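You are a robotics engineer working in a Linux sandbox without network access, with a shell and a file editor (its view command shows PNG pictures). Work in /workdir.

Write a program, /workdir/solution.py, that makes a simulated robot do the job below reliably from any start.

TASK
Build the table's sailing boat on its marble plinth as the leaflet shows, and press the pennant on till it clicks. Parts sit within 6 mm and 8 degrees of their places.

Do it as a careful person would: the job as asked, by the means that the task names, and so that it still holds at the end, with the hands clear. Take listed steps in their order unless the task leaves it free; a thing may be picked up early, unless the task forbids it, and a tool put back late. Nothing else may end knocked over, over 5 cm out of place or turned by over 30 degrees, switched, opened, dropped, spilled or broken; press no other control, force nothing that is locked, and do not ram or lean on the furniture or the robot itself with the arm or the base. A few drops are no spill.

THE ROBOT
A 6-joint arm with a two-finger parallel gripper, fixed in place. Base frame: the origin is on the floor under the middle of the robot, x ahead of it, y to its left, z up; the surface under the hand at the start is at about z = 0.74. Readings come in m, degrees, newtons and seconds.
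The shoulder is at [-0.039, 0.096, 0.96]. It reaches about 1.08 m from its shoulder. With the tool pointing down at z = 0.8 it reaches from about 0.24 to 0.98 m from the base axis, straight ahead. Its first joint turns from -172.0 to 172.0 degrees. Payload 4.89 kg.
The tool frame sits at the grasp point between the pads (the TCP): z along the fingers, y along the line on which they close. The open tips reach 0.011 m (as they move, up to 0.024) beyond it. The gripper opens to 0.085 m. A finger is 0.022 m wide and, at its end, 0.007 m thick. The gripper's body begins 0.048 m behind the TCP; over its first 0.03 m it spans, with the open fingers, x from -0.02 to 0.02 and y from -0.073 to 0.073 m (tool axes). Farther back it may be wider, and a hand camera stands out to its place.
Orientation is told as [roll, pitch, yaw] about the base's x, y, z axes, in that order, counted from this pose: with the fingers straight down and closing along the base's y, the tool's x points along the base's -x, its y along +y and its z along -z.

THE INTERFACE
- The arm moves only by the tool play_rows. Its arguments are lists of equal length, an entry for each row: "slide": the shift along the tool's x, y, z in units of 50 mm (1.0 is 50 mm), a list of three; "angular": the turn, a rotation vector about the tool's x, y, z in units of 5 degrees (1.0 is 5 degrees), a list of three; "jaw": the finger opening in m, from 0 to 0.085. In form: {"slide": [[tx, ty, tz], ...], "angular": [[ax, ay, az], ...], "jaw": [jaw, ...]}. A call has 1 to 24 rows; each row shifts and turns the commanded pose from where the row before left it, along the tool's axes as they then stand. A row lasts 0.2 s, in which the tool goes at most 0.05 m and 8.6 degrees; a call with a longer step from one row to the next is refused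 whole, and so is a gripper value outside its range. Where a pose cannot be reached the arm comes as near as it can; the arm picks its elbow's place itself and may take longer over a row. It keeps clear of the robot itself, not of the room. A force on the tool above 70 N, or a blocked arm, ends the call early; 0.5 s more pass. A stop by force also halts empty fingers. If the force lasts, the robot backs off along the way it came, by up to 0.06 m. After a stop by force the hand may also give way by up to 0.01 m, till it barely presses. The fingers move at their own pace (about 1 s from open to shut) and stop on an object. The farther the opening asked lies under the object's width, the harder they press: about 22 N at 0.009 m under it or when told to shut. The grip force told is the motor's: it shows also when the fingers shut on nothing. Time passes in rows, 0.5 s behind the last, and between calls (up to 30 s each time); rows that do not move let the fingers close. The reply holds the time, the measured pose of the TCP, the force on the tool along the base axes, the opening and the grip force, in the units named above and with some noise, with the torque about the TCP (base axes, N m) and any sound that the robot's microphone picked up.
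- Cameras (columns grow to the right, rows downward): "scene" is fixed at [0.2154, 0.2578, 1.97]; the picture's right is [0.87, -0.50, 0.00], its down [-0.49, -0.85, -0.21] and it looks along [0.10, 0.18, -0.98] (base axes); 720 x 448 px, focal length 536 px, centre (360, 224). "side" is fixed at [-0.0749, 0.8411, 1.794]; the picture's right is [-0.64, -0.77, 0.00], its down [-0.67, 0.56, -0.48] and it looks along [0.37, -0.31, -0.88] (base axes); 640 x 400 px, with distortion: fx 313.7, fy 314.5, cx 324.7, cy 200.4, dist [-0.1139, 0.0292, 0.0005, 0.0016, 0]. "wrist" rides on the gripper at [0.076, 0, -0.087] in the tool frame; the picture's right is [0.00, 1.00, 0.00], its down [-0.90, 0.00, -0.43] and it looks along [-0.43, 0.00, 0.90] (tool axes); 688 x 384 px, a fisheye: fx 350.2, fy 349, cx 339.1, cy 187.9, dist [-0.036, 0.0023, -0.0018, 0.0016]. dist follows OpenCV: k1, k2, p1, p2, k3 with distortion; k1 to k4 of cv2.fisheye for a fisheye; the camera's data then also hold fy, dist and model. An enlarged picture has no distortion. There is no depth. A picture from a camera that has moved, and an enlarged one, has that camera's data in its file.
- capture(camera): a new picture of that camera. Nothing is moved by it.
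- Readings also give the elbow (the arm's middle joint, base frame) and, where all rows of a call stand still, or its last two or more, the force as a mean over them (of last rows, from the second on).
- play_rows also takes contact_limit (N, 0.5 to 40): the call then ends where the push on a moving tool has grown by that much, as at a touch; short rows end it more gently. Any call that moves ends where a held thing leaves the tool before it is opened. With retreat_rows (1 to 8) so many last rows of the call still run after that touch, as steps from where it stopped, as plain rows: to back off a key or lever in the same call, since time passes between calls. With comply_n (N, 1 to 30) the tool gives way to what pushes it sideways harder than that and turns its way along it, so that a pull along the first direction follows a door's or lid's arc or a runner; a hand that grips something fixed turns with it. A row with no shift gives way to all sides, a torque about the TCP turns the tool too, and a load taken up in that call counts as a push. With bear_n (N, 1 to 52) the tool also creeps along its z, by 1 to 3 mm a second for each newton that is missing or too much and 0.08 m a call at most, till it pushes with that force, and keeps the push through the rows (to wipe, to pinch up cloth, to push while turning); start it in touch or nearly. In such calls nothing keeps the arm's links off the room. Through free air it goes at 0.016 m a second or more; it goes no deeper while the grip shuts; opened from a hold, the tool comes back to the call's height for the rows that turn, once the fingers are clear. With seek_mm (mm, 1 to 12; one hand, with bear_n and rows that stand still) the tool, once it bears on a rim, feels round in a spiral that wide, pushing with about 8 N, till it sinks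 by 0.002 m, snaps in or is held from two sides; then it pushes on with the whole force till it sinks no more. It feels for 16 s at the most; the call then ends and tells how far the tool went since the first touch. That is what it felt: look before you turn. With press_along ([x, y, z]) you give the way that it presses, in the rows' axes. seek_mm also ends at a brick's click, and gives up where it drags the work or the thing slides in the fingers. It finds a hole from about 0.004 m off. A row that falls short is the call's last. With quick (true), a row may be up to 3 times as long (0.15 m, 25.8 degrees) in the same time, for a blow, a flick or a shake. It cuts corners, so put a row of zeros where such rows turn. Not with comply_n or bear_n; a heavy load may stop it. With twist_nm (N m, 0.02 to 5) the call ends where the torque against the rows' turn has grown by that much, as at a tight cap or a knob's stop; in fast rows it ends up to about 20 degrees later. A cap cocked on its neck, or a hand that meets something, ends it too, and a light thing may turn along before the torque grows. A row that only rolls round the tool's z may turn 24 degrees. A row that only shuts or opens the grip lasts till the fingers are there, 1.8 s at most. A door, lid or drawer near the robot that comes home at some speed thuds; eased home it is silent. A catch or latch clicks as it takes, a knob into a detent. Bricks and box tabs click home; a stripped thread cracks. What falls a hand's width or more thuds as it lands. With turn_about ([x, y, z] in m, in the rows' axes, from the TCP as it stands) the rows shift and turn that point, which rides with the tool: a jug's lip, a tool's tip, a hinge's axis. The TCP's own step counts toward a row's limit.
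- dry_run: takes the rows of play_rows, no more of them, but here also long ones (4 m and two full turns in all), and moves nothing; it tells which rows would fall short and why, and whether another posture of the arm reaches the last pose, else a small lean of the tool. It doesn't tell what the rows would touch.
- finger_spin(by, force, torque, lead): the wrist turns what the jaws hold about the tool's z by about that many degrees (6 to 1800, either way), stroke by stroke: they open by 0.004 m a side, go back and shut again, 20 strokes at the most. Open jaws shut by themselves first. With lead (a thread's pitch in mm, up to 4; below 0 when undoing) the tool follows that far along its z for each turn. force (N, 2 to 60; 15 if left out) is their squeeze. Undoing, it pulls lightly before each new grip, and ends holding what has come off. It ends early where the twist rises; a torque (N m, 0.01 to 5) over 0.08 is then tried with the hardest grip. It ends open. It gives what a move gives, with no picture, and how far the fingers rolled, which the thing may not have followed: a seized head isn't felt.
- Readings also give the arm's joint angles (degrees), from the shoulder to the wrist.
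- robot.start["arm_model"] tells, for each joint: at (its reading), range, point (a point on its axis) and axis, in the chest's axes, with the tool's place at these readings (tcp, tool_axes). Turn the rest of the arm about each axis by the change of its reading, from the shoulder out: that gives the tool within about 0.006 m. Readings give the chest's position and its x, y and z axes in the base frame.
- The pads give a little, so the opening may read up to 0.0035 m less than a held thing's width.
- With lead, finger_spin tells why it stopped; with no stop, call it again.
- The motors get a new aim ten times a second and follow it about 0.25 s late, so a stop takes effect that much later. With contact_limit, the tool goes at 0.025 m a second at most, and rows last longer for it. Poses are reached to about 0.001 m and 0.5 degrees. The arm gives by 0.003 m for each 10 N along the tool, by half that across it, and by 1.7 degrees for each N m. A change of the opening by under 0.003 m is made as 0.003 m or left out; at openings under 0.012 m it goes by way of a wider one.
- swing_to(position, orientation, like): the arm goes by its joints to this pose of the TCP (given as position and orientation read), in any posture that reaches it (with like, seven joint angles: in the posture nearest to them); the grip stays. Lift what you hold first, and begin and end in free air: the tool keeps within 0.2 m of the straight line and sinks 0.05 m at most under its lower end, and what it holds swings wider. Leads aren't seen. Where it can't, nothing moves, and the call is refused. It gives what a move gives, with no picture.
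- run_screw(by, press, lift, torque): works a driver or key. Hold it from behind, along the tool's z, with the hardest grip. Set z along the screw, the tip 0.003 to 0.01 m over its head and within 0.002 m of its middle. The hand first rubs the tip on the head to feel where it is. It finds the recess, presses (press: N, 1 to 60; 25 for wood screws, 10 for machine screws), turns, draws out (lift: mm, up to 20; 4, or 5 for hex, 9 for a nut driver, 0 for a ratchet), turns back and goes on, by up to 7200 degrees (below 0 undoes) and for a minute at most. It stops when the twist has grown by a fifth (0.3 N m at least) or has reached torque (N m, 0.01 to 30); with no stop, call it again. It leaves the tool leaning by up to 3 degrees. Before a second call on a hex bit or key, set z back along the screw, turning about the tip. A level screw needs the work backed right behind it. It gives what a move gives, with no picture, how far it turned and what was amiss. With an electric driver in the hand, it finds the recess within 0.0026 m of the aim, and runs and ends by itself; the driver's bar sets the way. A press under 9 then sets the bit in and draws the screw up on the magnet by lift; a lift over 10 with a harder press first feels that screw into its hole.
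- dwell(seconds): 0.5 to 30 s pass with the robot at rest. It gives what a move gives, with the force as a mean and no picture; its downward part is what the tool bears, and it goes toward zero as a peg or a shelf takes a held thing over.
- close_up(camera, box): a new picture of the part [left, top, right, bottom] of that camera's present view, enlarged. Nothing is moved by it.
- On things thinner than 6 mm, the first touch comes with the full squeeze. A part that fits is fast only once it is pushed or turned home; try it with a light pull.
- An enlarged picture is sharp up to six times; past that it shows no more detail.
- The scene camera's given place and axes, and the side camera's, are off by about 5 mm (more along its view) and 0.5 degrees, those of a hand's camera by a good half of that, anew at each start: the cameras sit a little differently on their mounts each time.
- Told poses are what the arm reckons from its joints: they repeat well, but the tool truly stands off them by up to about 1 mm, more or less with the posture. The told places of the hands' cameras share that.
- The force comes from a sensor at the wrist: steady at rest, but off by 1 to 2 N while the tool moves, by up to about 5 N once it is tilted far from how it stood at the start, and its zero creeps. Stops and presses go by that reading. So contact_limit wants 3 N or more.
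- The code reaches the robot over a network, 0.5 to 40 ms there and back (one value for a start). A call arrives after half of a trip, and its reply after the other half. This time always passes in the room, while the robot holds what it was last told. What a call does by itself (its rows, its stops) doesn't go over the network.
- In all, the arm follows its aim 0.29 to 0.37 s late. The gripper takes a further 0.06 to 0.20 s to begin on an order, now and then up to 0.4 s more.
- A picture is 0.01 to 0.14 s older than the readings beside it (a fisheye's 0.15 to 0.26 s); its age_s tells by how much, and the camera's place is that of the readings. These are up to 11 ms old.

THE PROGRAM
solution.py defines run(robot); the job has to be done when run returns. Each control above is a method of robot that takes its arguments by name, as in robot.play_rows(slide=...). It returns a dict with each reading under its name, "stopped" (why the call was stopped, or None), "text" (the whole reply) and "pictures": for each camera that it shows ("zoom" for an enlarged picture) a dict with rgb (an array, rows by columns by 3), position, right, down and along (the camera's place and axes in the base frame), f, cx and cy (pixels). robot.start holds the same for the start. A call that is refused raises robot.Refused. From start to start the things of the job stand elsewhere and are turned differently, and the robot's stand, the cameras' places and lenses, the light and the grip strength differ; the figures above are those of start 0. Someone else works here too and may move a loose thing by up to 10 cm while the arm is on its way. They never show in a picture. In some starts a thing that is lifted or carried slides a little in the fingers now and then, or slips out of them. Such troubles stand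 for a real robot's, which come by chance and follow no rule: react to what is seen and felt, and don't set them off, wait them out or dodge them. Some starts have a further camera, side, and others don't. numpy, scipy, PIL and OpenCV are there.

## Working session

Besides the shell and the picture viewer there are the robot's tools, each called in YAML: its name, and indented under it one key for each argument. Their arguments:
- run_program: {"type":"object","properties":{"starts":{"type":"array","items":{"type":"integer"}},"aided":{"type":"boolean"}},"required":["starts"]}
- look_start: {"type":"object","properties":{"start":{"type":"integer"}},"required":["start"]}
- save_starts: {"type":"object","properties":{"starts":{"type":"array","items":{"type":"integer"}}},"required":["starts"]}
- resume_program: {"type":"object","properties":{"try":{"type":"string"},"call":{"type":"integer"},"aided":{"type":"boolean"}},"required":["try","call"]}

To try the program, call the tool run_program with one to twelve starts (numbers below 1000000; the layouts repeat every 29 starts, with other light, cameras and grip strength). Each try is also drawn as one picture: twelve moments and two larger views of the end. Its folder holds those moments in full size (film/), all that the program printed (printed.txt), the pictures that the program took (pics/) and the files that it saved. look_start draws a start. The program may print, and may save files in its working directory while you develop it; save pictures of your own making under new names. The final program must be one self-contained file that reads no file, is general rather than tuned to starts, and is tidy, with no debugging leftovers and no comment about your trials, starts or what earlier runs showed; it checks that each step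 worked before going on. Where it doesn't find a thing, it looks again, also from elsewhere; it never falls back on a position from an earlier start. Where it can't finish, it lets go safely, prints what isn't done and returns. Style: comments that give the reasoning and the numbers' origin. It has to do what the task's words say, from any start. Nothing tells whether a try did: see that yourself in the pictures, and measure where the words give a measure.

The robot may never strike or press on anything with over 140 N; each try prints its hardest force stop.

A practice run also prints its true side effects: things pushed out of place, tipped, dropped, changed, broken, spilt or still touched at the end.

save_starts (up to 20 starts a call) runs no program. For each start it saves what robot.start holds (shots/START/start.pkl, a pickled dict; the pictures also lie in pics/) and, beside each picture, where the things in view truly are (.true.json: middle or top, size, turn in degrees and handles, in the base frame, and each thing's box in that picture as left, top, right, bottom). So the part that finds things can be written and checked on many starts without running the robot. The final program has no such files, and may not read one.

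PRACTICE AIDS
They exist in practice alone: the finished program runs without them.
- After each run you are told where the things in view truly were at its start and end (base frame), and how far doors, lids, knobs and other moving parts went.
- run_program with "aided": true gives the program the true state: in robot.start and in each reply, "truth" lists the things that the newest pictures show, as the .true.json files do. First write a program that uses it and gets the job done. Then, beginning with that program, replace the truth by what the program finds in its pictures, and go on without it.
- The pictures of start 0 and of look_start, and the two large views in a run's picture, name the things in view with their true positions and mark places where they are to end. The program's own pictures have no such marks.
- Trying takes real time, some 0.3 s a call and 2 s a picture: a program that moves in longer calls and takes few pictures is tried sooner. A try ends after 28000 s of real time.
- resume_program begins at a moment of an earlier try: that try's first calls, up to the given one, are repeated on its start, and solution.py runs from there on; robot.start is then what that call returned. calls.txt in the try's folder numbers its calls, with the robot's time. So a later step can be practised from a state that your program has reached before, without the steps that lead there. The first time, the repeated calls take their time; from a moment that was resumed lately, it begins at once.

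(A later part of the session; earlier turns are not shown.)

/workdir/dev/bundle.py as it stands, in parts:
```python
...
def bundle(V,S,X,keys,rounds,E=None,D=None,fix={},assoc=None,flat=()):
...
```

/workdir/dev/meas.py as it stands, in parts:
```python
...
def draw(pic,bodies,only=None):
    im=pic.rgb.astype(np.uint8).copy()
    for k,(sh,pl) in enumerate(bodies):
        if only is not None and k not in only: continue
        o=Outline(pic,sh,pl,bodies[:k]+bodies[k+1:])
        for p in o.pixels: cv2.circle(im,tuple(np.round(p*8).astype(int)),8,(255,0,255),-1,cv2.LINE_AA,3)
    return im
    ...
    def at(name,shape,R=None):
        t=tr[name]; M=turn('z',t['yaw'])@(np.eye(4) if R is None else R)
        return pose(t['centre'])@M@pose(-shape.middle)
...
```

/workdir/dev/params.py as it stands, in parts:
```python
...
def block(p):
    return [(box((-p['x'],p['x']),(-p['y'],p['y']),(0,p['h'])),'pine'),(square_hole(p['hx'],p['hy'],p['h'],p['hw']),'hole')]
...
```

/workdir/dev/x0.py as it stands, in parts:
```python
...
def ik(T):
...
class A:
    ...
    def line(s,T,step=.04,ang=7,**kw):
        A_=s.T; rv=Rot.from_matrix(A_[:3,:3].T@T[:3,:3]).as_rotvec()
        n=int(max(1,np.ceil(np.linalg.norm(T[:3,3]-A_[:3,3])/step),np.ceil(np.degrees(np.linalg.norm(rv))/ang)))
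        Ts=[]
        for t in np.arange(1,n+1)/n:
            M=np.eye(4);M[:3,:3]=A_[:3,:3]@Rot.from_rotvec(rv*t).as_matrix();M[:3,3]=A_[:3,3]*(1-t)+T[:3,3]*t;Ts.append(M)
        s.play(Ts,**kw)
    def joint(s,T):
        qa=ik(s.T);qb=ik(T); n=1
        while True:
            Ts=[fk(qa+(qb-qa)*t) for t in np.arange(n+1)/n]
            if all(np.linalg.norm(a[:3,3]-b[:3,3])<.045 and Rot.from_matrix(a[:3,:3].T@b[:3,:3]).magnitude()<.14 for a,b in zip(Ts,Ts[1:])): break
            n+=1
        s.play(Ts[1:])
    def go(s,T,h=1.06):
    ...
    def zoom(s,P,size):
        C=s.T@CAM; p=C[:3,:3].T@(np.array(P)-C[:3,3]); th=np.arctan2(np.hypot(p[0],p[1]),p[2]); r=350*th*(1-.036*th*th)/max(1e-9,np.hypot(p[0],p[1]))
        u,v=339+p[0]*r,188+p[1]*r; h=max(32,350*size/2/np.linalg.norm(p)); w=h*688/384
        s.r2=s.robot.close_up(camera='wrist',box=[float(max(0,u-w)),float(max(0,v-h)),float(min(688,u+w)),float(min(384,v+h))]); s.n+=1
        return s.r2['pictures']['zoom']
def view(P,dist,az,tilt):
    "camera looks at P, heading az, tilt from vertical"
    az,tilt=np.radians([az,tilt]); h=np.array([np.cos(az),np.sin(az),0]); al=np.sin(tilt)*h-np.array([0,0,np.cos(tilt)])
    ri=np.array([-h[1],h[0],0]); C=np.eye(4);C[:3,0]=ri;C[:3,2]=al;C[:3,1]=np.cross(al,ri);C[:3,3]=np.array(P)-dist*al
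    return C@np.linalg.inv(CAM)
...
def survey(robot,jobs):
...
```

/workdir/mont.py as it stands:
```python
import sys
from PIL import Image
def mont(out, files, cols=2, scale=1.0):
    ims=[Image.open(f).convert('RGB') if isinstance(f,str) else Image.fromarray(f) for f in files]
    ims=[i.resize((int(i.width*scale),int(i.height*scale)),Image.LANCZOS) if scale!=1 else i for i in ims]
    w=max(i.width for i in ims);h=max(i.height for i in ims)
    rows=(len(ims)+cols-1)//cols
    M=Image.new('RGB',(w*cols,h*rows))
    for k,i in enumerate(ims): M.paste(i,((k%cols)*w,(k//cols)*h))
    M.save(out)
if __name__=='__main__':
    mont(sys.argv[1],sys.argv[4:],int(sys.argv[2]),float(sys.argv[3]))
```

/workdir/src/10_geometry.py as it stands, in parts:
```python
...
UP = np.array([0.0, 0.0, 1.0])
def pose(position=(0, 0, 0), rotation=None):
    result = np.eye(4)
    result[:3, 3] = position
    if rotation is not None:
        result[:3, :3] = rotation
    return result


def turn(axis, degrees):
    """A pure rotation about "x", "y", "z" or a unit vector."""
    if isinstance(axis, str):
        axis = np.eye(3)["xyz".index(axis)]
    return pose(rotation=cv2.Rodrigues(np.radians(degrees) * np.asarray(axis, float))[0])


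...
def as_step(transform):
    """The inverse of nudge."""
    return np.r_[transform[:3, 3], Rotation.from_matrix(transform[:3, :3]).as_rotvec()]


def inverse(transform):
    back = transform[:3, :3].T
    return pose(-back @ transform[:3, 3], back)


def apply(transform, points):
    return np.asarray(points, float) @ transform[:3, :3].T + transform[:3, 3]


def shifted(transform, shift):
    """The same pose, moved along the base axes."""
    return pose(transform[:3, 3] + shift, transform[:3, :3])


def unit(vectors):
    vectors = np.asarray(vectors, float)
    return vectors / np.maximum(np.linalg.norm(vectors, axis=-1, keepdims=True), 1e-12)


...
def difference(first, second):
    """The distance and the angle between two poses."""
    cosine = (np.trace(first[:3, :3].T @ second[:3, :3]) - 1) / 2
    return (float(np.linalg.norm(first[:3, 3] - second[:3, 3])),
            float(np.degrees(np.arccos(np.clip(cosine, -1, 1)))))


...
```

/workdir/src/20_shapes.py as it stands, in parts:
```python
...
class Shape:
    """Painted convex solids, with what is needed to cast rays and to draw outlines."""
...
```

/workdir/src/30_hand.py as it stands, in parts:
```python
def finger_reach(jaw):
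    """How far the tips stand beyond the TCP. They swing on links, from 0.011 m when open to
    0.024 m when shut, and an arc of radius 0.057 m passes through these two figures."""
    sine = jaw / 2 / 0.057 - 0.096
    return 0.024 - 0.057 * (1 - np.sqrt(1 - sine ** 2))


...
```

View /workdir/v/a.png

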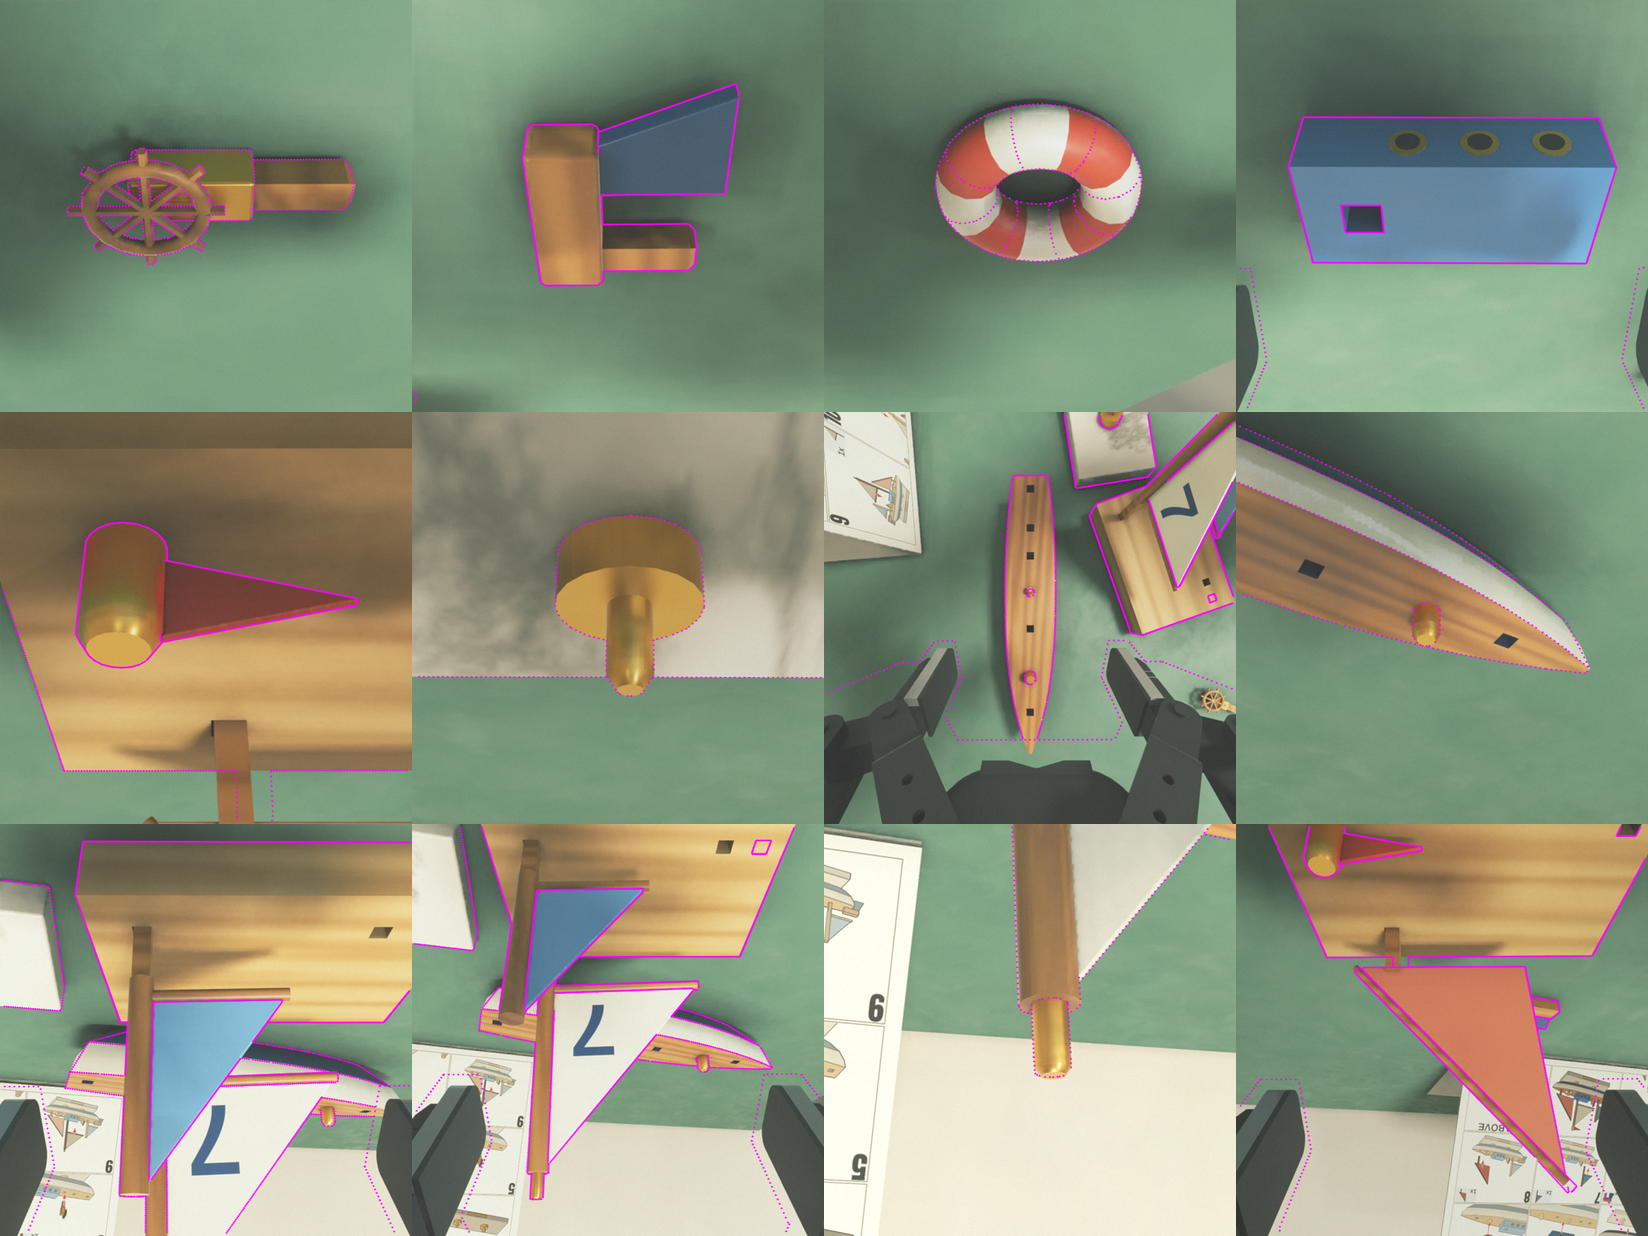

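```bash
cd /workdir/dev; cat > b2.py <<'E'
from bundle import *
tr,V=pickle.load(open('/workdir/runs/004_start0/survey.pkl','rb'))
P1,X,E,D=pickle.load(open('b1.pkl','rb'))
for k in P: P[k].update(P1[k])
P['hull'].update(dk=.3,h3=15.5); P['block2']=dict(P['block']); params.block2=params.block; P['block']['hx']=-60
for a in('x0','x1','ax','cx','hx'): P['jib'][a]-=3.5
P['jib'].update(x0=19,z0=24,x1=-82,z1=138)
X['jib']=X['jib']@pose([.0035,0,0]); X['buoy']=X['buoy']@turn('z',15)
P['main'].update(prt=2.3,p0=177,p1=179.5)
S={}
m={'steering wheel':['wheel'],'boat rudder':['rudder'],'red lifebuoy':['buoy'],'blue cabin':['cabin'],'red pennant':['pennant','block2','jib'],'marble plinth':['plinth'],'boat hull':['hull'],'blue mizzen sail':['mizzen','block','main','hull'],'white main sail':['main','mizzen','block','hull'],'orange jib sail':['jib','block2','pennant']}
fix=dict(hull=['dk','xs','H'],cabin=[],wheel=['p0'],rudder=['b0'],mizzen=['td','tw'],main=['td','tw'],jib=['td','tw'])
P['hull']['xs']=-160
pics,E,D=bundle(V,S,X,list(X),[(.003,1),(.002,1),(.0012,1),(.0012,1),(.0008,1),(.0005,1)],fix=fix,assoc=lambda v:m[v['name']],E=E,D=D)
pickle.dump((P,X,E,D),open('/workdir/dev/b2.pkl','wb'))
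for k in X: S[k]=Shape(getattr(params,k)(P[k]))
for k,b in (('mizzen','block'),('main','block'),('jib','block2'),('pennant','block2')): print(k,np.round(as_step(inverse(X[b])@X[k])*1e3,1))
B=[(S[k],X[k]) for k in S]
mont('/workdir/v/a.png',[draw(pics[i],B) for i in (35,50,53,55)],4,.6)
E
python3 b2.py | grep -v '^0.00[1-3]' | grep -v 'cabin\|rudder\|wheel\|plinth'; cd ..; python3 mont.py v/b.png 2 .9 runs/004_start0/pics/34[78]_zoom.png
cp dev/x0.py solution.py; cat >> solution.py <<'E'
def run(robot):
    ring=lambda d,t,azs:[(d,az,t) for az in azs]
    tr={t['name']:t for t in robot.start['truth']}
    if 'boat rudder' in tr and tr['boat rudder']['tilt']<80: jobs=[('boat rudder',(0,0,0),.05,[(.2,-90,10)]+ring(.17,55,(-90,-130,-45,0)))]
    else:
        robot.start['truth'].append(dict(name='steering wheel',centre=[0.174, 0.539, 0.771],yaw=67,tilt=13,size=[.016,.032,.062]))
        robot.start['truth'].append(dict(name='x',centre=[0.08, 0.65, 0.85],yaw=0,tilt=0,size=[.17,.12,.22]))
        jobs=[('steering wheel',(0,0,0),.06,[(.2,0,10)]+ring(.19,50,(0,45,90,-30)))]
    a=survey(robot,jobs)
    print(a.r['truth'])
E
```

```text
0.0008 median |r| mm 0.02966219302307714 E [-2.31  2.54  2.69 -0.77  0.84  0.92]
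0.0005 median |r| mm 0.027996322140955578 E [-2.31  2.54  2.69 -0.79  0.83  0.96]
block x=85.03 y=60.04 h=30.08 hx=-60.00? hy=-35.00? hw=8.55?
block2 x=84.98 y=60.00 h=29.91 hx=-70.90 hy=-34.98 hw=8.55
buoy R=12.76 r=5.27
hull xs=-160.00 xb=159.91? dk=0.30 zm=26.39 sm=0.94 xm=0.93 H=46.00 sb=0.64 xk=0.75 hw=8.52 h0=-145.03 h1=-100.07 h2=-68.07 h3=15.92 h4=111.87 cx=-27.60 cr=3.89 c0=8.15? c1=11.78? crt=2.26? bx=70.01 br=5.99 b0=12.45? b1=15.92? brt=3.95? w0=20.04 w1=22.60 w2=24.73 w3=26.45 w4=27.75 w5=28.60 w6=29.03 w7=29.07 w8=28.83 w9=28.22 w10=27.04 w11=25.18 w12=22.49 w13=18.97 w14=14.42 w15=8.79 w16=1.98
jib td=22.00 tw=8.00 t=22.23? x0=19.86? z0=24.22? x1=-83.02 z1=136.95? r=2.07 ax=18.08 s0=23.63? cx=-74.17 hx=-83.15 hz=139.97? th=2.38
main td=22.00 tw=8.00 t=42.47? r=5.46 h=166.46? bz=51.50? bx=-99.90 br=2.93 s0=54.78? sx=-96.61 s1=162.08? th=2.51 pr=3.19 p0=177.71? p1=179.44? prt=2.13
mizzen td=22.00 tw=8.00 t=22.01? r=5.47 h=114.26? bz=32.66? bx=-64.50? br=1.68? s0=36.52? sx=-60.38 s1=109.55? th=2.49
pennant r=7.50 h0=18.68 h=21.98 rt=5.44 z0=3.23 z1=19.62 xt=-40.96 zt=11.84 th=1.94
buoy [0.0233 0.8207 0.7399] [-62.2   0.1   0. ]
pennant [0.6603 0.1187 0.7694] [-33.    0.2  -0.1]
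hull [0.327  0.7246 0.7853] [125.9   0.    0.4]
mizzen [0.2664 0.503  0.7701] [-34.4  -1.2  -0. ]
main [0.3061 0.5606 0.7678] [-34.5  -2.3  -0. ]
jib [0.6806 0.1889 0.7709] [-33.1   0.1  -0. ]
block [0.2372 0.5655 0.7393] [-34.5  -0.   -0.1]
block2 [0.629  0.1807 0.7395] [-33.    0.   -0.1]
view sd [0.09 0.1  0.11 0.15 0.18 0.13]
mizzen [ 59.4 -35.   30.8   0.9 -21.6   0.8]
main [ 59.6  35.   28.6   0.7 -40.2   0.2]
jib [38.8 34.9 31.5  0.7  0.7 -0.9]
pennant [ 60.  -35.   30.   -0.4   2.3   0.5]
```

View /workdir/v/a.png

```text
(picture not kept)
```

View /workdir/v/b.png

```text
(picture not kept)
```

```bash
cd /workdir; python3 - <<'E'
import json
for i in (3,12):
    d={}
    for c in ('scene','side','wrist'):
        for t in json.load(open(f'shots/{i}/pics/000_{c}.true.json'))['things']: d.setdefault(t['name'],t)
    print(i,[(k,t['centre'],t['yaw'],t['tilt']) for k,t in d.items()])
E
python3 -c "
from PIL import Image
from mont import mont
import numpy as np
mont('v/c.png',[np.array(Image.open('shots/3/pics/000_%s.png'%c)) for c in('wrist','side')],2,1)"
```

```text
3 [('boat hull', [0.371, 0.826, 0.771], 24.0, 0), ('blue cabin', [0.803, 0.624, 0.75], -55.0, 0), ('red lifebuoy', [0.043, 0.718, 0.745], -152.0, 0), ('steering wheel', [0.174, 0.539, 0.771], 67.0, 13), ('boat rudder', [0.441, 0.551, 0.746], -42.0, 90), ('blue mizzen sail', [0.111, 0.512, 0.816], 1.0, 1), ('orange jib sail', [0.636, 0.614, 0.83], -1.0, 2), ('white main sail', [0.09, 0.582, 0.846], 1.0, 2), ('red pennant', [0.669, 0.543, 0.781], -1.0, 0), ('sail block', [0.081, 0.547, 0.755], 1.0, 0), ('marble plinth', [0.35, 0.655, 0.763], 0.0, 0)]
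12 [('boat hull', [0.666, 0.569, 0.771], 142.0, 0), ('blue cabin', [0.875, -0.001, 0.75], 39.0, 0), ('red lifebuoy', [0.322, 0.781, 0.745], 133.0, 0), ('steering wheel', [0.39, 0.717, 0.748], -1.0, 90), ('boat rudder', [0.621, 0.217, 0.761], 130.0, 12), ('blue mizzen sail', [0.328, 0.508, 0.816], -54.0, 1), ('orange jib sail', [0.832, 0.323, 0.83], -15.0, 2), ('white main sail', [0.373, 0.566, 0.846], -54.0, 2), ('red pennant', [0.846, 0.246, 0.781], -15.0, 0)]
```

View /workdir/v/c.png

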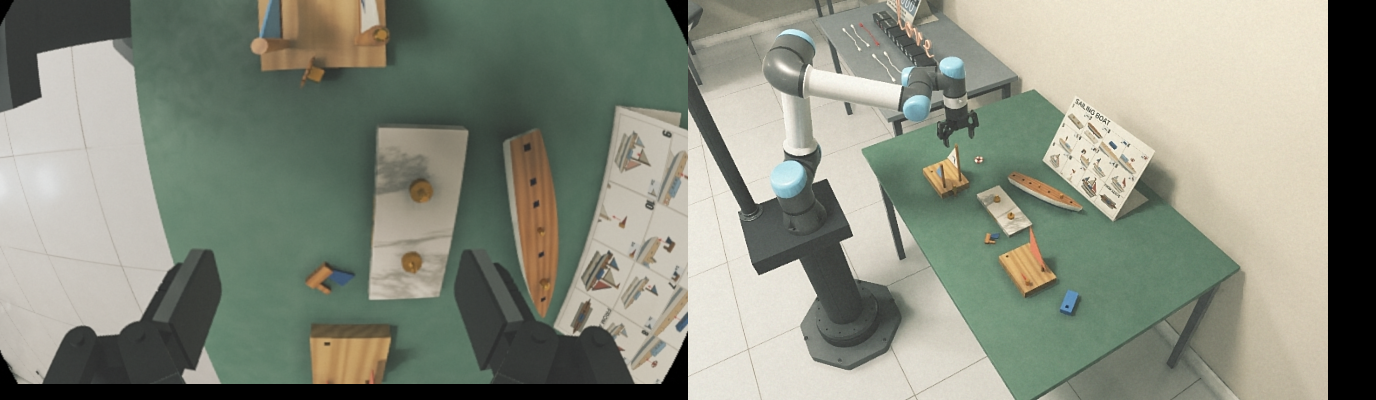

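```bash
cd /workdir
python3 - <<'E'
import pickle,numpy as np
P,X,E,D=pickle.load(open('dev/b2.pkl','rb'))
s=open('dev/x0.py').read()+open('src/10_geometry.py').read()+'import cv2\nfrom scipy.spatial.transform import Rotation\nfrom functools import lru_cache\n'+open('src/30_hand.py').read()
s+='X={'+','.join('%r:np.array(%r)'%(k,v.tolist()) for k,v in X.items())+'}\n'
s+='''
def grasp(c,y,z,w,depth):
    y=unit(y);z=unit(z); return pose(np.array(c)/1000-z*(finger_reach(w/1000)-depth/1000),np.c_[np.cross(y,z),y,z])
def brief(a,tag):
    r=a.r; print(tag,r['position'],r['orientation'],r['contact_force'],r['grip_width'],r['grip_force'],r['stopped'],{k:v for k,v in r.items() if 'sound' in k or 'hear' in k})
def settle(a,T):
    for k in range(3):
        d=difference(a.T,T)
        if d[0]<.00025 and d[1]<.12: break
        a.line(T)
    print('  settle',k,np.round(difference(a.T,T),5))
def jaw(a,w):
    a.jaw=w/1000; a.r=a.robot.play_rows(slide=[[0,0,0]],angular=[[0,0,0]],jaw=[a.jaw])
def snap(a,out,name,P,size):
    out.append(dict(name=name,pic=a.zoom(P,size),T=a.T,jaw=a.r['grip_width']*1000,truth=a.r2['truth']))
def far(a,out,name,P,cam='side'):
    p=a.robot.start['pictures'][cam]; d=np.array(P)-p['position']; u=p['cx']+p['f']*(d@p['right'])/(d@p['along']); v=p['cy']+p['f']*(d@p['down'])/(d@p['along'])
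    r=a.robot.close_up(camera=cam,box=[u-60,v-38,u+60,v+38]); out.append(dict(name=name,pic=r['pictures']['zoom'],T=a.T,jaw=a.r['grip_width']*1000,truth=r['truth']))
def job(a,out,name,G,w,goal,hover,lift,look,size,short=0):
    best=None
    T=X[name]@G; print(name,np.round(ik(T)),np.round(ik(goal@G)))
    jaw(a,min(85,w+20)); a.go(T@pose([0,0,-.03]),1.08); a.line(T,step=.01); settle(a,T); brief(a,'at')
    jaw(a,0); brief(a,'shut'); snap(a,out,name,apply(X[name],look),size)
    a.line(shifted(T,UP*lift),step=.008); brief(a,'lifted'); snap(a,out,name,apply(a.T@inverse(G),look),size)
    H=shifted(goal@G,UP*hover); a.go(H,1.1); settle(a,H); brief(a,'hover'); snap(a,out,name,apply(a.T@inverse(G),look),size); far(a,out,name,apply(a.T@inverse(G),look))
    a.line(shifted(goal@G,UP*(short-.002)),step=.003,contact_limit=25 if name=='pennant' else 5); brief(a,'down'); print('  height',(a.T@inverse(G))[2,3]-goal[2,3]); print(a.r['text'][-200:] if name=='pennant' else '')
    snap(a,out,name,apply(a.T@inverse(G),look),size)
    jaw(a,min(85,w+14)); a.line(a.T@pose([0,0,-.05]),step=.01); brief(a,'free'); snap(a,out,name,apply(goal,look),size)
    print([t for t in a.r2['truth'] if name in t['name']]); pickle.dump((None,out),open('exp.pkl','wb'))
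def run(robot):
    a=A(robot); out=[]
    T=pose([.45,.1,1.15],np.array([[-.707,0,.707],[.707,0,.707],[0,1,0]]))
    T[:3,:3]=Rot.from_matrix(np.c_[np.cross([0,0,1],[.707,.707,0]),[0,0,1],[.707,.707,0]]).as_matrix(); T=T@turn('x',15)
    print(ik(T)); a.joint(T); print(np.round(as_step(inverse(T)@a.T)*1e3,1))
    jaw(a,85); print('zero row',np.round(as_step(inverse(T)@a.T)*1e3,1))
    for k in range(3): a.line(T); print('corr',np.round(as_step(inverse(T)@a.T)*1e3,1))
    for cam in('scene','side'):
        p=robot.start['pictures'][cam]; d=(a.T@[0,0,-.08,1])[:3]-p['position']; u=p['cx']+p['f']*(d@p['right'])/(d@p['along']); v=p['cy']+p['f']*(d@p['down'])/(d@p['along'])
        k=1.8 if cam=='scene' else 1
        out.append(dict(name='hand',T=a.T,pic=robot.close_up(camera=cam,box=[u-80*k,v-50*k,u+80*k,v+50*k])['pictures']['zoom']))
    a.joint(view([.45,.3,.8],.35,45,25))
    B=X['plinth']@pose([0,0,.076]); dn=(0,0,-1); at=lambda x:B@pose([x/1000,0,0])
    job(a,out,'hull',grasp((-10,0,-6),(0,1,0),dn,58,16),58,B,.022,.04,(-.04,0,0),.13)
    job(a,out,'cabin',grasp((-23,0,10),(0,-1,0),dn,36,7),36,at(16),.016,.03,(-.023,0,.01),.06)
    job(a,out,'buoy',grasp((0,0,5.25),(0,1,0),dn,36,3.8),36,at(70),.02,.03,(0,0,0),.04)
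    job(a,out,'wheel',grasp((-8,0,24),(0,1,0),(1,0,-1),32,6),32,at(-68),.027,.05,(0,0,.005),.05)
    job(a,out,'rudder',grasp((-13,3,11),(1,0,0),(0,-1,-1),42,4),42,at(-145),.027,.05,(-.015,0,-.003),.05,.003)
    job(a,out,'mizzen',grasp((0,0,95),(.26,-1,0),dn,11,18),11,at(-100)@pose([0,0,.0008]),.027,.04,(-.01,0,.01),.07)
    job(a,out,'jib',grasp((-22,0,48),(0,-1,0),(-.25,0,-1),4,12),4,at(112)@pose([0,0,.0015]),.029,.04,(0,0,0),.06)
    job(a,out,'main',grasp((0,0,148),(.26,-1,0),dn,11,18),11,at(16)@pose([0,0,-.0014]),.047,.04,(-.01,0,.03),.09)
    job(a,out,'pennant',grasp((0,0,11),(0,-1,0),dn,15,8),15,at(16)@pose([0,0,.165]),.02,.03,(0,0,0),.04)
'''
open('solution.py','w').write(s)
exec(s)
B=X['plinth']@pose([0,0,.076]); dn=(0,0,-1); at=lambda x:B@pose([x/1000,0,0])
for n,c,z,g,ys in [('hull',(-10,0,-6),dn,B,(0,1,0)),('cabin',(0,0,0),dn,at(16),(0,1,0)),('buoy',(0,0,0),dn,at(70),(0,1,0)),('wheel',(-8,0,24),(1,0,-1),at(-68),(0,1,0)),('rudder',(0,0,0),(0,-1,-1),at(-145),(1,0,0)),('mizzen',(0,0,95),dn,at(-100),(0,1,0)),('jib',(-22,0,48),(-.25,0,-1),at(112),(0,1,0))]:
    for sg in(1,-1):
        G=grasp(c,np.array(ys)*sg,z,30,5); print(n,sg,np.round(ik(X[n]@G)),np.round(ik(g@G)),'cam',np.round(apply(G,[.076,0,-.087]),3), np.round(apply(X[n]@G,[.076,0,-.087]),3))
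E
```

```text
hull 1 [ 59.  49.  72. 120.  90. -67.] [ 37.  24. 111. 135.  90.  82.] cam [-0.086  0.     0.099] [0.378 0.655 0.884]
hull -1 [ 59.  49.  72. 120.  90. 113.] [ 37.  24. 111. 135.  90. -98.] cam [0.066 0.    0.099] [0.289 0.778 0.884]
cabin 1 [ -7.  50.  77. 127.  90.  12.] [ 34.  23. 111. 134.  90.  79.] cam [-0.076  0.     0.105] [0.736 0.063 0.845]
cabin -1 [  -7.   50.   77.  127.   90. -168.] [  34.   23.  111.  134.   90. -101.] cam [0.076 0.    0.105] [0.88  0.013 0.844]
buoy 1 [ 83.  59.  59. 118.  90. 145.] [ 28.  23. 111. 134.  90.  74.] cam [-0.076  0.     0.105] [-0.012  0.888  0.845]
buoy -1 [ 83.  59.  59. 118.  90. -35.] [  28.   23.  111.  134.   90. -106.] cam [0.076 0.    0.105] [0.059 0.753 0.845]
wheel 1 [65. 51. 75. 95. 57. 41.] [ 61.  34.  98. 116. 133. 112.] cam [-0.136  0.     0.045] [0.09  0.68  0.881]
wheel -1 [  65.   51.   75.   95.   57. -139.] [ 61.  34.  98. 116. 133. -68.] cam [-0.029  0.     0.152] [0.194 0.705 0.774]
rudder 1 [ 13.  49. 113. 205.  74. 163.] [  49.   51.   63.   69.   87. -177.] cam [0.    0.128 0.021] [0.66  0.348 0.874]
rudder -1 [ 13.  49. 113. 205.  74. -17.] [49. 51. 63. 69. 87.  3.] cam [0.    0.021 0.128] [0.574 0.282 0.767]
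mizzen 1 [ 54.  16. 112. 128.  91.  89.] [ 46.  17. 103. 120.  90.  91.] cam [-0.076  0.     0.2  ] [0.2   0.549 0.969]
mizzen -1 [ 54.  16. 112. 128.  91. -91.] [ 46.  17. 103. 120.  90. -89.] cam [0.076 0.    0.2  ] [0.326 0.463 0.972]
jib 1 [  3.  34.  90. 113.  82.  35.] [ 20.  20. 107. 121.  77.  65.] cam [-0.07   0.     0.168] [0.622 0.227 0.939]
jib -1 [   3.   34.   90.  113.   82. -145.] [  20.   20.  107.  121.   77. -115.] cam [0.077 0.    0.132] [0.746 0.147 0.902]
```

```bash
cd /workdir; python3 - <<'E'
s=open('solution.py').read()
s=s.replace("grasp((-13,3,11),(1,0,0),(0,-1,-1),42,4),42,at(-145),.027,.05,(-.015,0,-.003),.05,.003)","grasp((-13,3,9.5),(-1,0,0),(0,-.82,-.57),42,1.8),42,at(-145),.027,.05,(-.015,0,-.003),.05,.0035)")
s=s.replace("grasp((0,0,95),(.26,-1,0),dn,11,18)","grasp((0,0,100),(-.259,-.966,0),(-.42*.966,.42*.259,-.907),11,14)")
s=s.replace("grasp((0,0,148),(.26,-1,0),dn,11,18)","grasp((0,0,159),(-.259,-.966,0),dn,11,12)")
open('solution.py','w').write(s)
E
```

```text
(no output)
```

run_program:
  starts: [0]
  aided: true

```text
start 0: the program crashed; ended at 7 s after 6 calls; force stops 0; side effects: none; picture: runs/005_start0/film.png
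truly, at the start (base frame, m): boat hull middle [0.327, 0.724, 0.771], turned 126.0 degrees; blue cabin middle [0.787, 0.045, 0.75], turned -19.0 degrees; red lifebuoy middle [0.023, 0.821, 0.745], turned -62.0 degrees; steering wheel middle [0.055, 0.67, 0.748], turned 14.0 degrees; boat rudder middle [0.67, 0.378, 0.746], turned -53.0 degrees; blue mizzen sail middle [0.242, 0.52, 0.816], turned -34.0 degrees; orange jib sail middle [0.656, 0.205, 0.83], turned -33.0 degrees; white main sail middle [0.265, 0.589, 0.846], turned -34.0 degrees; red pennant middle [0.647, 0.128, 0.781], turned -33.0 degrees; sail block middle [0.238, 0.565, 0.755], turned -34.0 degrees; marble plinth middle [0.428, 0.428, 0.763], turned -45.0 degrees
truly, at the end (base frame, m): boat hull middle [0.327, 0.724, 0.771], turned 126.0 degrees; blue cabin middle [0.787, 0.045, 0.75], turned -19.0 degrees; red lifebuoy middle [0.023, 0.821, 0.745], turned -62.0 degrees; steering wheel middle [0.055, 0.67, 0.748], turned 14.0 degrees; boat rudder middle [0.67, 0.378, 0.746], turned -53.0 degrees; blue mizzen sail middle [0.242, 0.52, 0.816], turned -34.0 degrees; orange jib sail middle [0.656, 0.205, 0.83], turned -33.0 degrees; white main sail middle [0.265, 0.589, 0.846], turned -34.0 degrees; red pennant middle [0.647, 0.128, 0.781], turned -33.0 degrees; fittings block middle [0.63, 0.181, 0.76], turned -33.0 degrees
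[-51.16433692 -43.51145089 136.19693102  70.84705424  16.19031368
 -22.65074636]
[-0.1 -0.  -0.1 -0.   2.5 -4.3]
zero row [-0.1 -0.  -0.1  1.7  2.5 -4.3]
corr [ 0.1  0.   0.   3.5 -2.   6. ]
corr [-0.1 -0.  -0.1 -5.2  2.9 -2.6]
corr [ 0.1  0.2 -0.1  3.5 -4.3 -2.5]
Traceback (most recent call last):
  File "solution.py", line 245, in run
    out.append(dict(name='hand',T=a.T,pic=robot.close_up(camera=cam,box=[u-80*k,v-50*k,u+80*k,v+50*k])['pictures']['zoom']))
                                          ~~~~~~~~~~~~~~^^^^^^^^^^^^^^^^^^^^^^^^^^^^^^^^^^^^^^^^^^^^^^
Refused: 496.8546294888462 is not a number from 0 to 448
```

```bash
cd /workdir; python3 - <<'E'
s=open('solution.py').read()
s=s.replace("box=[u-80*k,v-50*k,u+80*k,v+50*k]","box=clipbox(p,u,v,80*k,50*k)").replace("box=[u-60,v-38,u+60,v+38]","box=clipbox(p,u,v,60,38)")
s=s.replace("T=pose([.45,.1,1.15]","T=pose([.5,.5,1.12]").replace("T=T@turn('x',15)","T=turn('z',0)@T; T[:3,:3]=turn('z',-20)[:3,:3]@T[:3,:3]")
s+='''
def clipbox(p,u,v,w,h):
    H,W=p['rgb'].shape[:2]; u=np.clip(u,w,W-w); v=np.clip(v,h,H-h); return [float(x) for x in(u-w,v-h,u+w,v+h)]
'''
open('solution.py','w').write(s)
E
```

```text
(no output)
```

run_program:
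  starts: [0]
  aided: true

```text
start 0: the program ran to its end; ended at 285 s after 235 calls; force stops 4, the hardest at 108 N; side effects: none; picture: runs/006_start0/film.png
truly, at the start (base frame, m): boat hull middle [0.327, 0.724, 0.771], turned 126.0 degrees; blue cabin middle [0.787, 0.045, 0.75], turned -19.0 degrees; red lifebuoy middle [0.023, 0.821, 0.745], turned -62.0 degrees; steering wheel middle [0.055, 0.67, 0.748], turned 14.0 degrees; boat rudder middle [0.67, 0.378, 0.746], turned -53.0 degrees; blue mizzen sail middle [0.242, 0.52, 0.816], turned -34.0 degrees; orange jib sail middle [0.656, 0.205, 0.83], turned -33.0 degrees; white main sail middle [0.265, 0.589, 0.846], turned -34.0 degrees; red pennant middle [0.647, 0.128, 0.781], turned -33.0 degrees; sail block middle [0.238, 0.565, 0.755], turned -34.0 degrees; marble plinth middle [0.428, 0.428, 0.763], turned -45.0 degrees
truly, at the end (base frame, m): boat hull middle [0.477, 0.497, 0.768], turned -45.0 degrees; blue cabin middle [0.507, 0.525, 0.75], turned -40.0 degrees; red lifebuoy middle [0.576, 0.461, 0.745], turned 16.0 degrees; steering wheel middle [0.452, 0.572, 0.77], turned -43.0 degrees; boat rudder middle [0.348, 0.54, 0.761], turned 34.0 degrees; blue mizzen sail middle [0.315, 0.541, 0.802], turned -44.0 degrees; orange jib sail middle [0.462, 0.442, 0.776], turned 18.0 degrees; white main sail middle [0.41, 0.504, 0.784], turned -11.0 degrees; red pennant middle [0.417, 0.403, 0.766], turned -55.0 degrees; marble plinth middle [0.428, 0.428, 0.763], turned -45.0 degrees; sail block middle [0.238, 0.566, 0.755], turned -35.0 degrees; leaflet middle [0.704, 0.646, 0.873], turned -49.0 degrees; fittings block middle [0.63, 0.18, 0.76], turned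 -33.0 degrees
ut [0.6649, 0.1992, 0.8304] [0.1, -13.9, 147.0] [0.2, 0.9, 0.6] 0.0039 18.0 None {}
lifted [0.6646, 0.1994, 0.8709] [0.1, -14.4, 147.0] [-0.2, 0.8, 0.3] 0.0039 17.6 None {}
  settle 2 [0.0006  0.54182]
hover [0.4926, 0.3623, 0.9049] [0.3, -13.7, 135.2] [0.2, 0.9, 0.3] 0.0039 17.4 None {}
down [0.4927, 0.3626, 0.8744] [-0.1, -13.8, 134.8] [0.4, 0.6, 0.6] 0.0039 18.0 None {}
  height -0.0018111985874520453

free [0.5017, 0.3535, 0.9229] [0.0, -14.3, 134.8] [-0.6, 1.0, 0.5] 0.0179 0.0 None {}
[{'name': 'orange jib sail', 'centre': [0.463, 0.453, 0.783], 'size': [0.102, 0.008, 0.165], 'yaw': 29.0, 'tilt': 81, 'foot_top_z': [0.747, 0.818]}]
main [ 55.  21.  96. 117.  92. -75.] [ 34.  12. 101. 112.  90. -86.]
  settle 2 [0.00084 0.46091]
at [0.3, 0.564, 0.9386] [-0.7, 2.4, 130.9] [0.2, -0.3, 0.2] 0.0308 0.0 None {}
shut [0.3001, 0.564, 0.9386] [-0.7, 2.4, 130.9] [0.2, -0.4, 0.1] 0.0108 22.1 None {}
lifted [0.3004, 0.5646, 0.9794] [-0.8, 2.4, 130.3] [-0.5, -0.6, -0.2] 0.0108 21.4 None {}
  settle 2 [0.00045 0.22295]
hover [0.4392, 0.4168, 1.0321] [-0.1, 0.0, 120.1] [-0.2, -0.1, -0.2] 0.0103 22.5 None {}
down [0.4393, 0.4167, 0.9828] [0.6, -0.1, 119.6] [0.0, 0.0, -0.4] 0.0103 21.8 None {}
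  height -0.002058022865196185

free [0.4389, 0.4166, 1.033] [0.6, -0.1, 119.6] [0.0, -0.2, 0.3] 0.0248 0.0 None {}
[{'name': 'white main sail', 'centre': [0.41, 0.505, 0.784], 'size': [0.106, 0.011, 0.2], 'yaw': -10.0, 'tilt': 75, 'foot_top_z': [0.74, 0.829]}]
pennant [  -1.   32.  104.  136.   90. -148.] [  34.   10.   99.  109.   90. -101.]
  settle 2 [0.00089 0.4124 ]
at [0.6598, 0.1182, 0.7968] [0.2, -0.3, 147.4] [-0.4, 0.2, 0.4] 0.0347 0.1 None {}
shut [0.6598, 0.1184, 0.7968] [0.2, -0.3, 147.4] [0.2, 0.5, 0.2] 0.0152 22.2 None {}
lifted [0.6608, 0.1191, 0.8262] [0.2, -0.3, 146.9] [-0.6, -0.3, -0.4] 0.0152 22.7 None {}
  settle 2 [0.00065 0.27846]
hover [0.439, 0.4171, 1.0267] [-0.2, 0.0, 134.8] [-0.2, -0.5, 0.8] 0.0152 21.7 None {}
down [0.4387, 0.4165, 1.0047] [-0.1, 0.0, 135.3] [0.1, -0.2, 0.9] 0.0152 21.8 None {}
  height -0.0025314900539709084
ints allow a turn about the tool's z of: [270.0, -70.0]
chest position: [-0.0001, -0.0002, 0.9601]
chest axes: [[1.0, 0.0, 0.0], [0.0, 1.0, 0.0], [0.0, 0.0, 1.0]]
stops so far: 4, the hardest at 108 N
free [0.4378, 0.4167, 1.0547] [0.0, -0.5, 135.3] [-0.2, -0.1, 0.4] 0.0292 0.1 None {}
[{'name': 'red pennant', 'centre': [0.417, 0.403, 0.766], 'size': [0.05, 0.015, 0.022], 'yaw': -55.0, 'tilt': 100, 'foot_top_z': [0.752, 0.779]}]
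```

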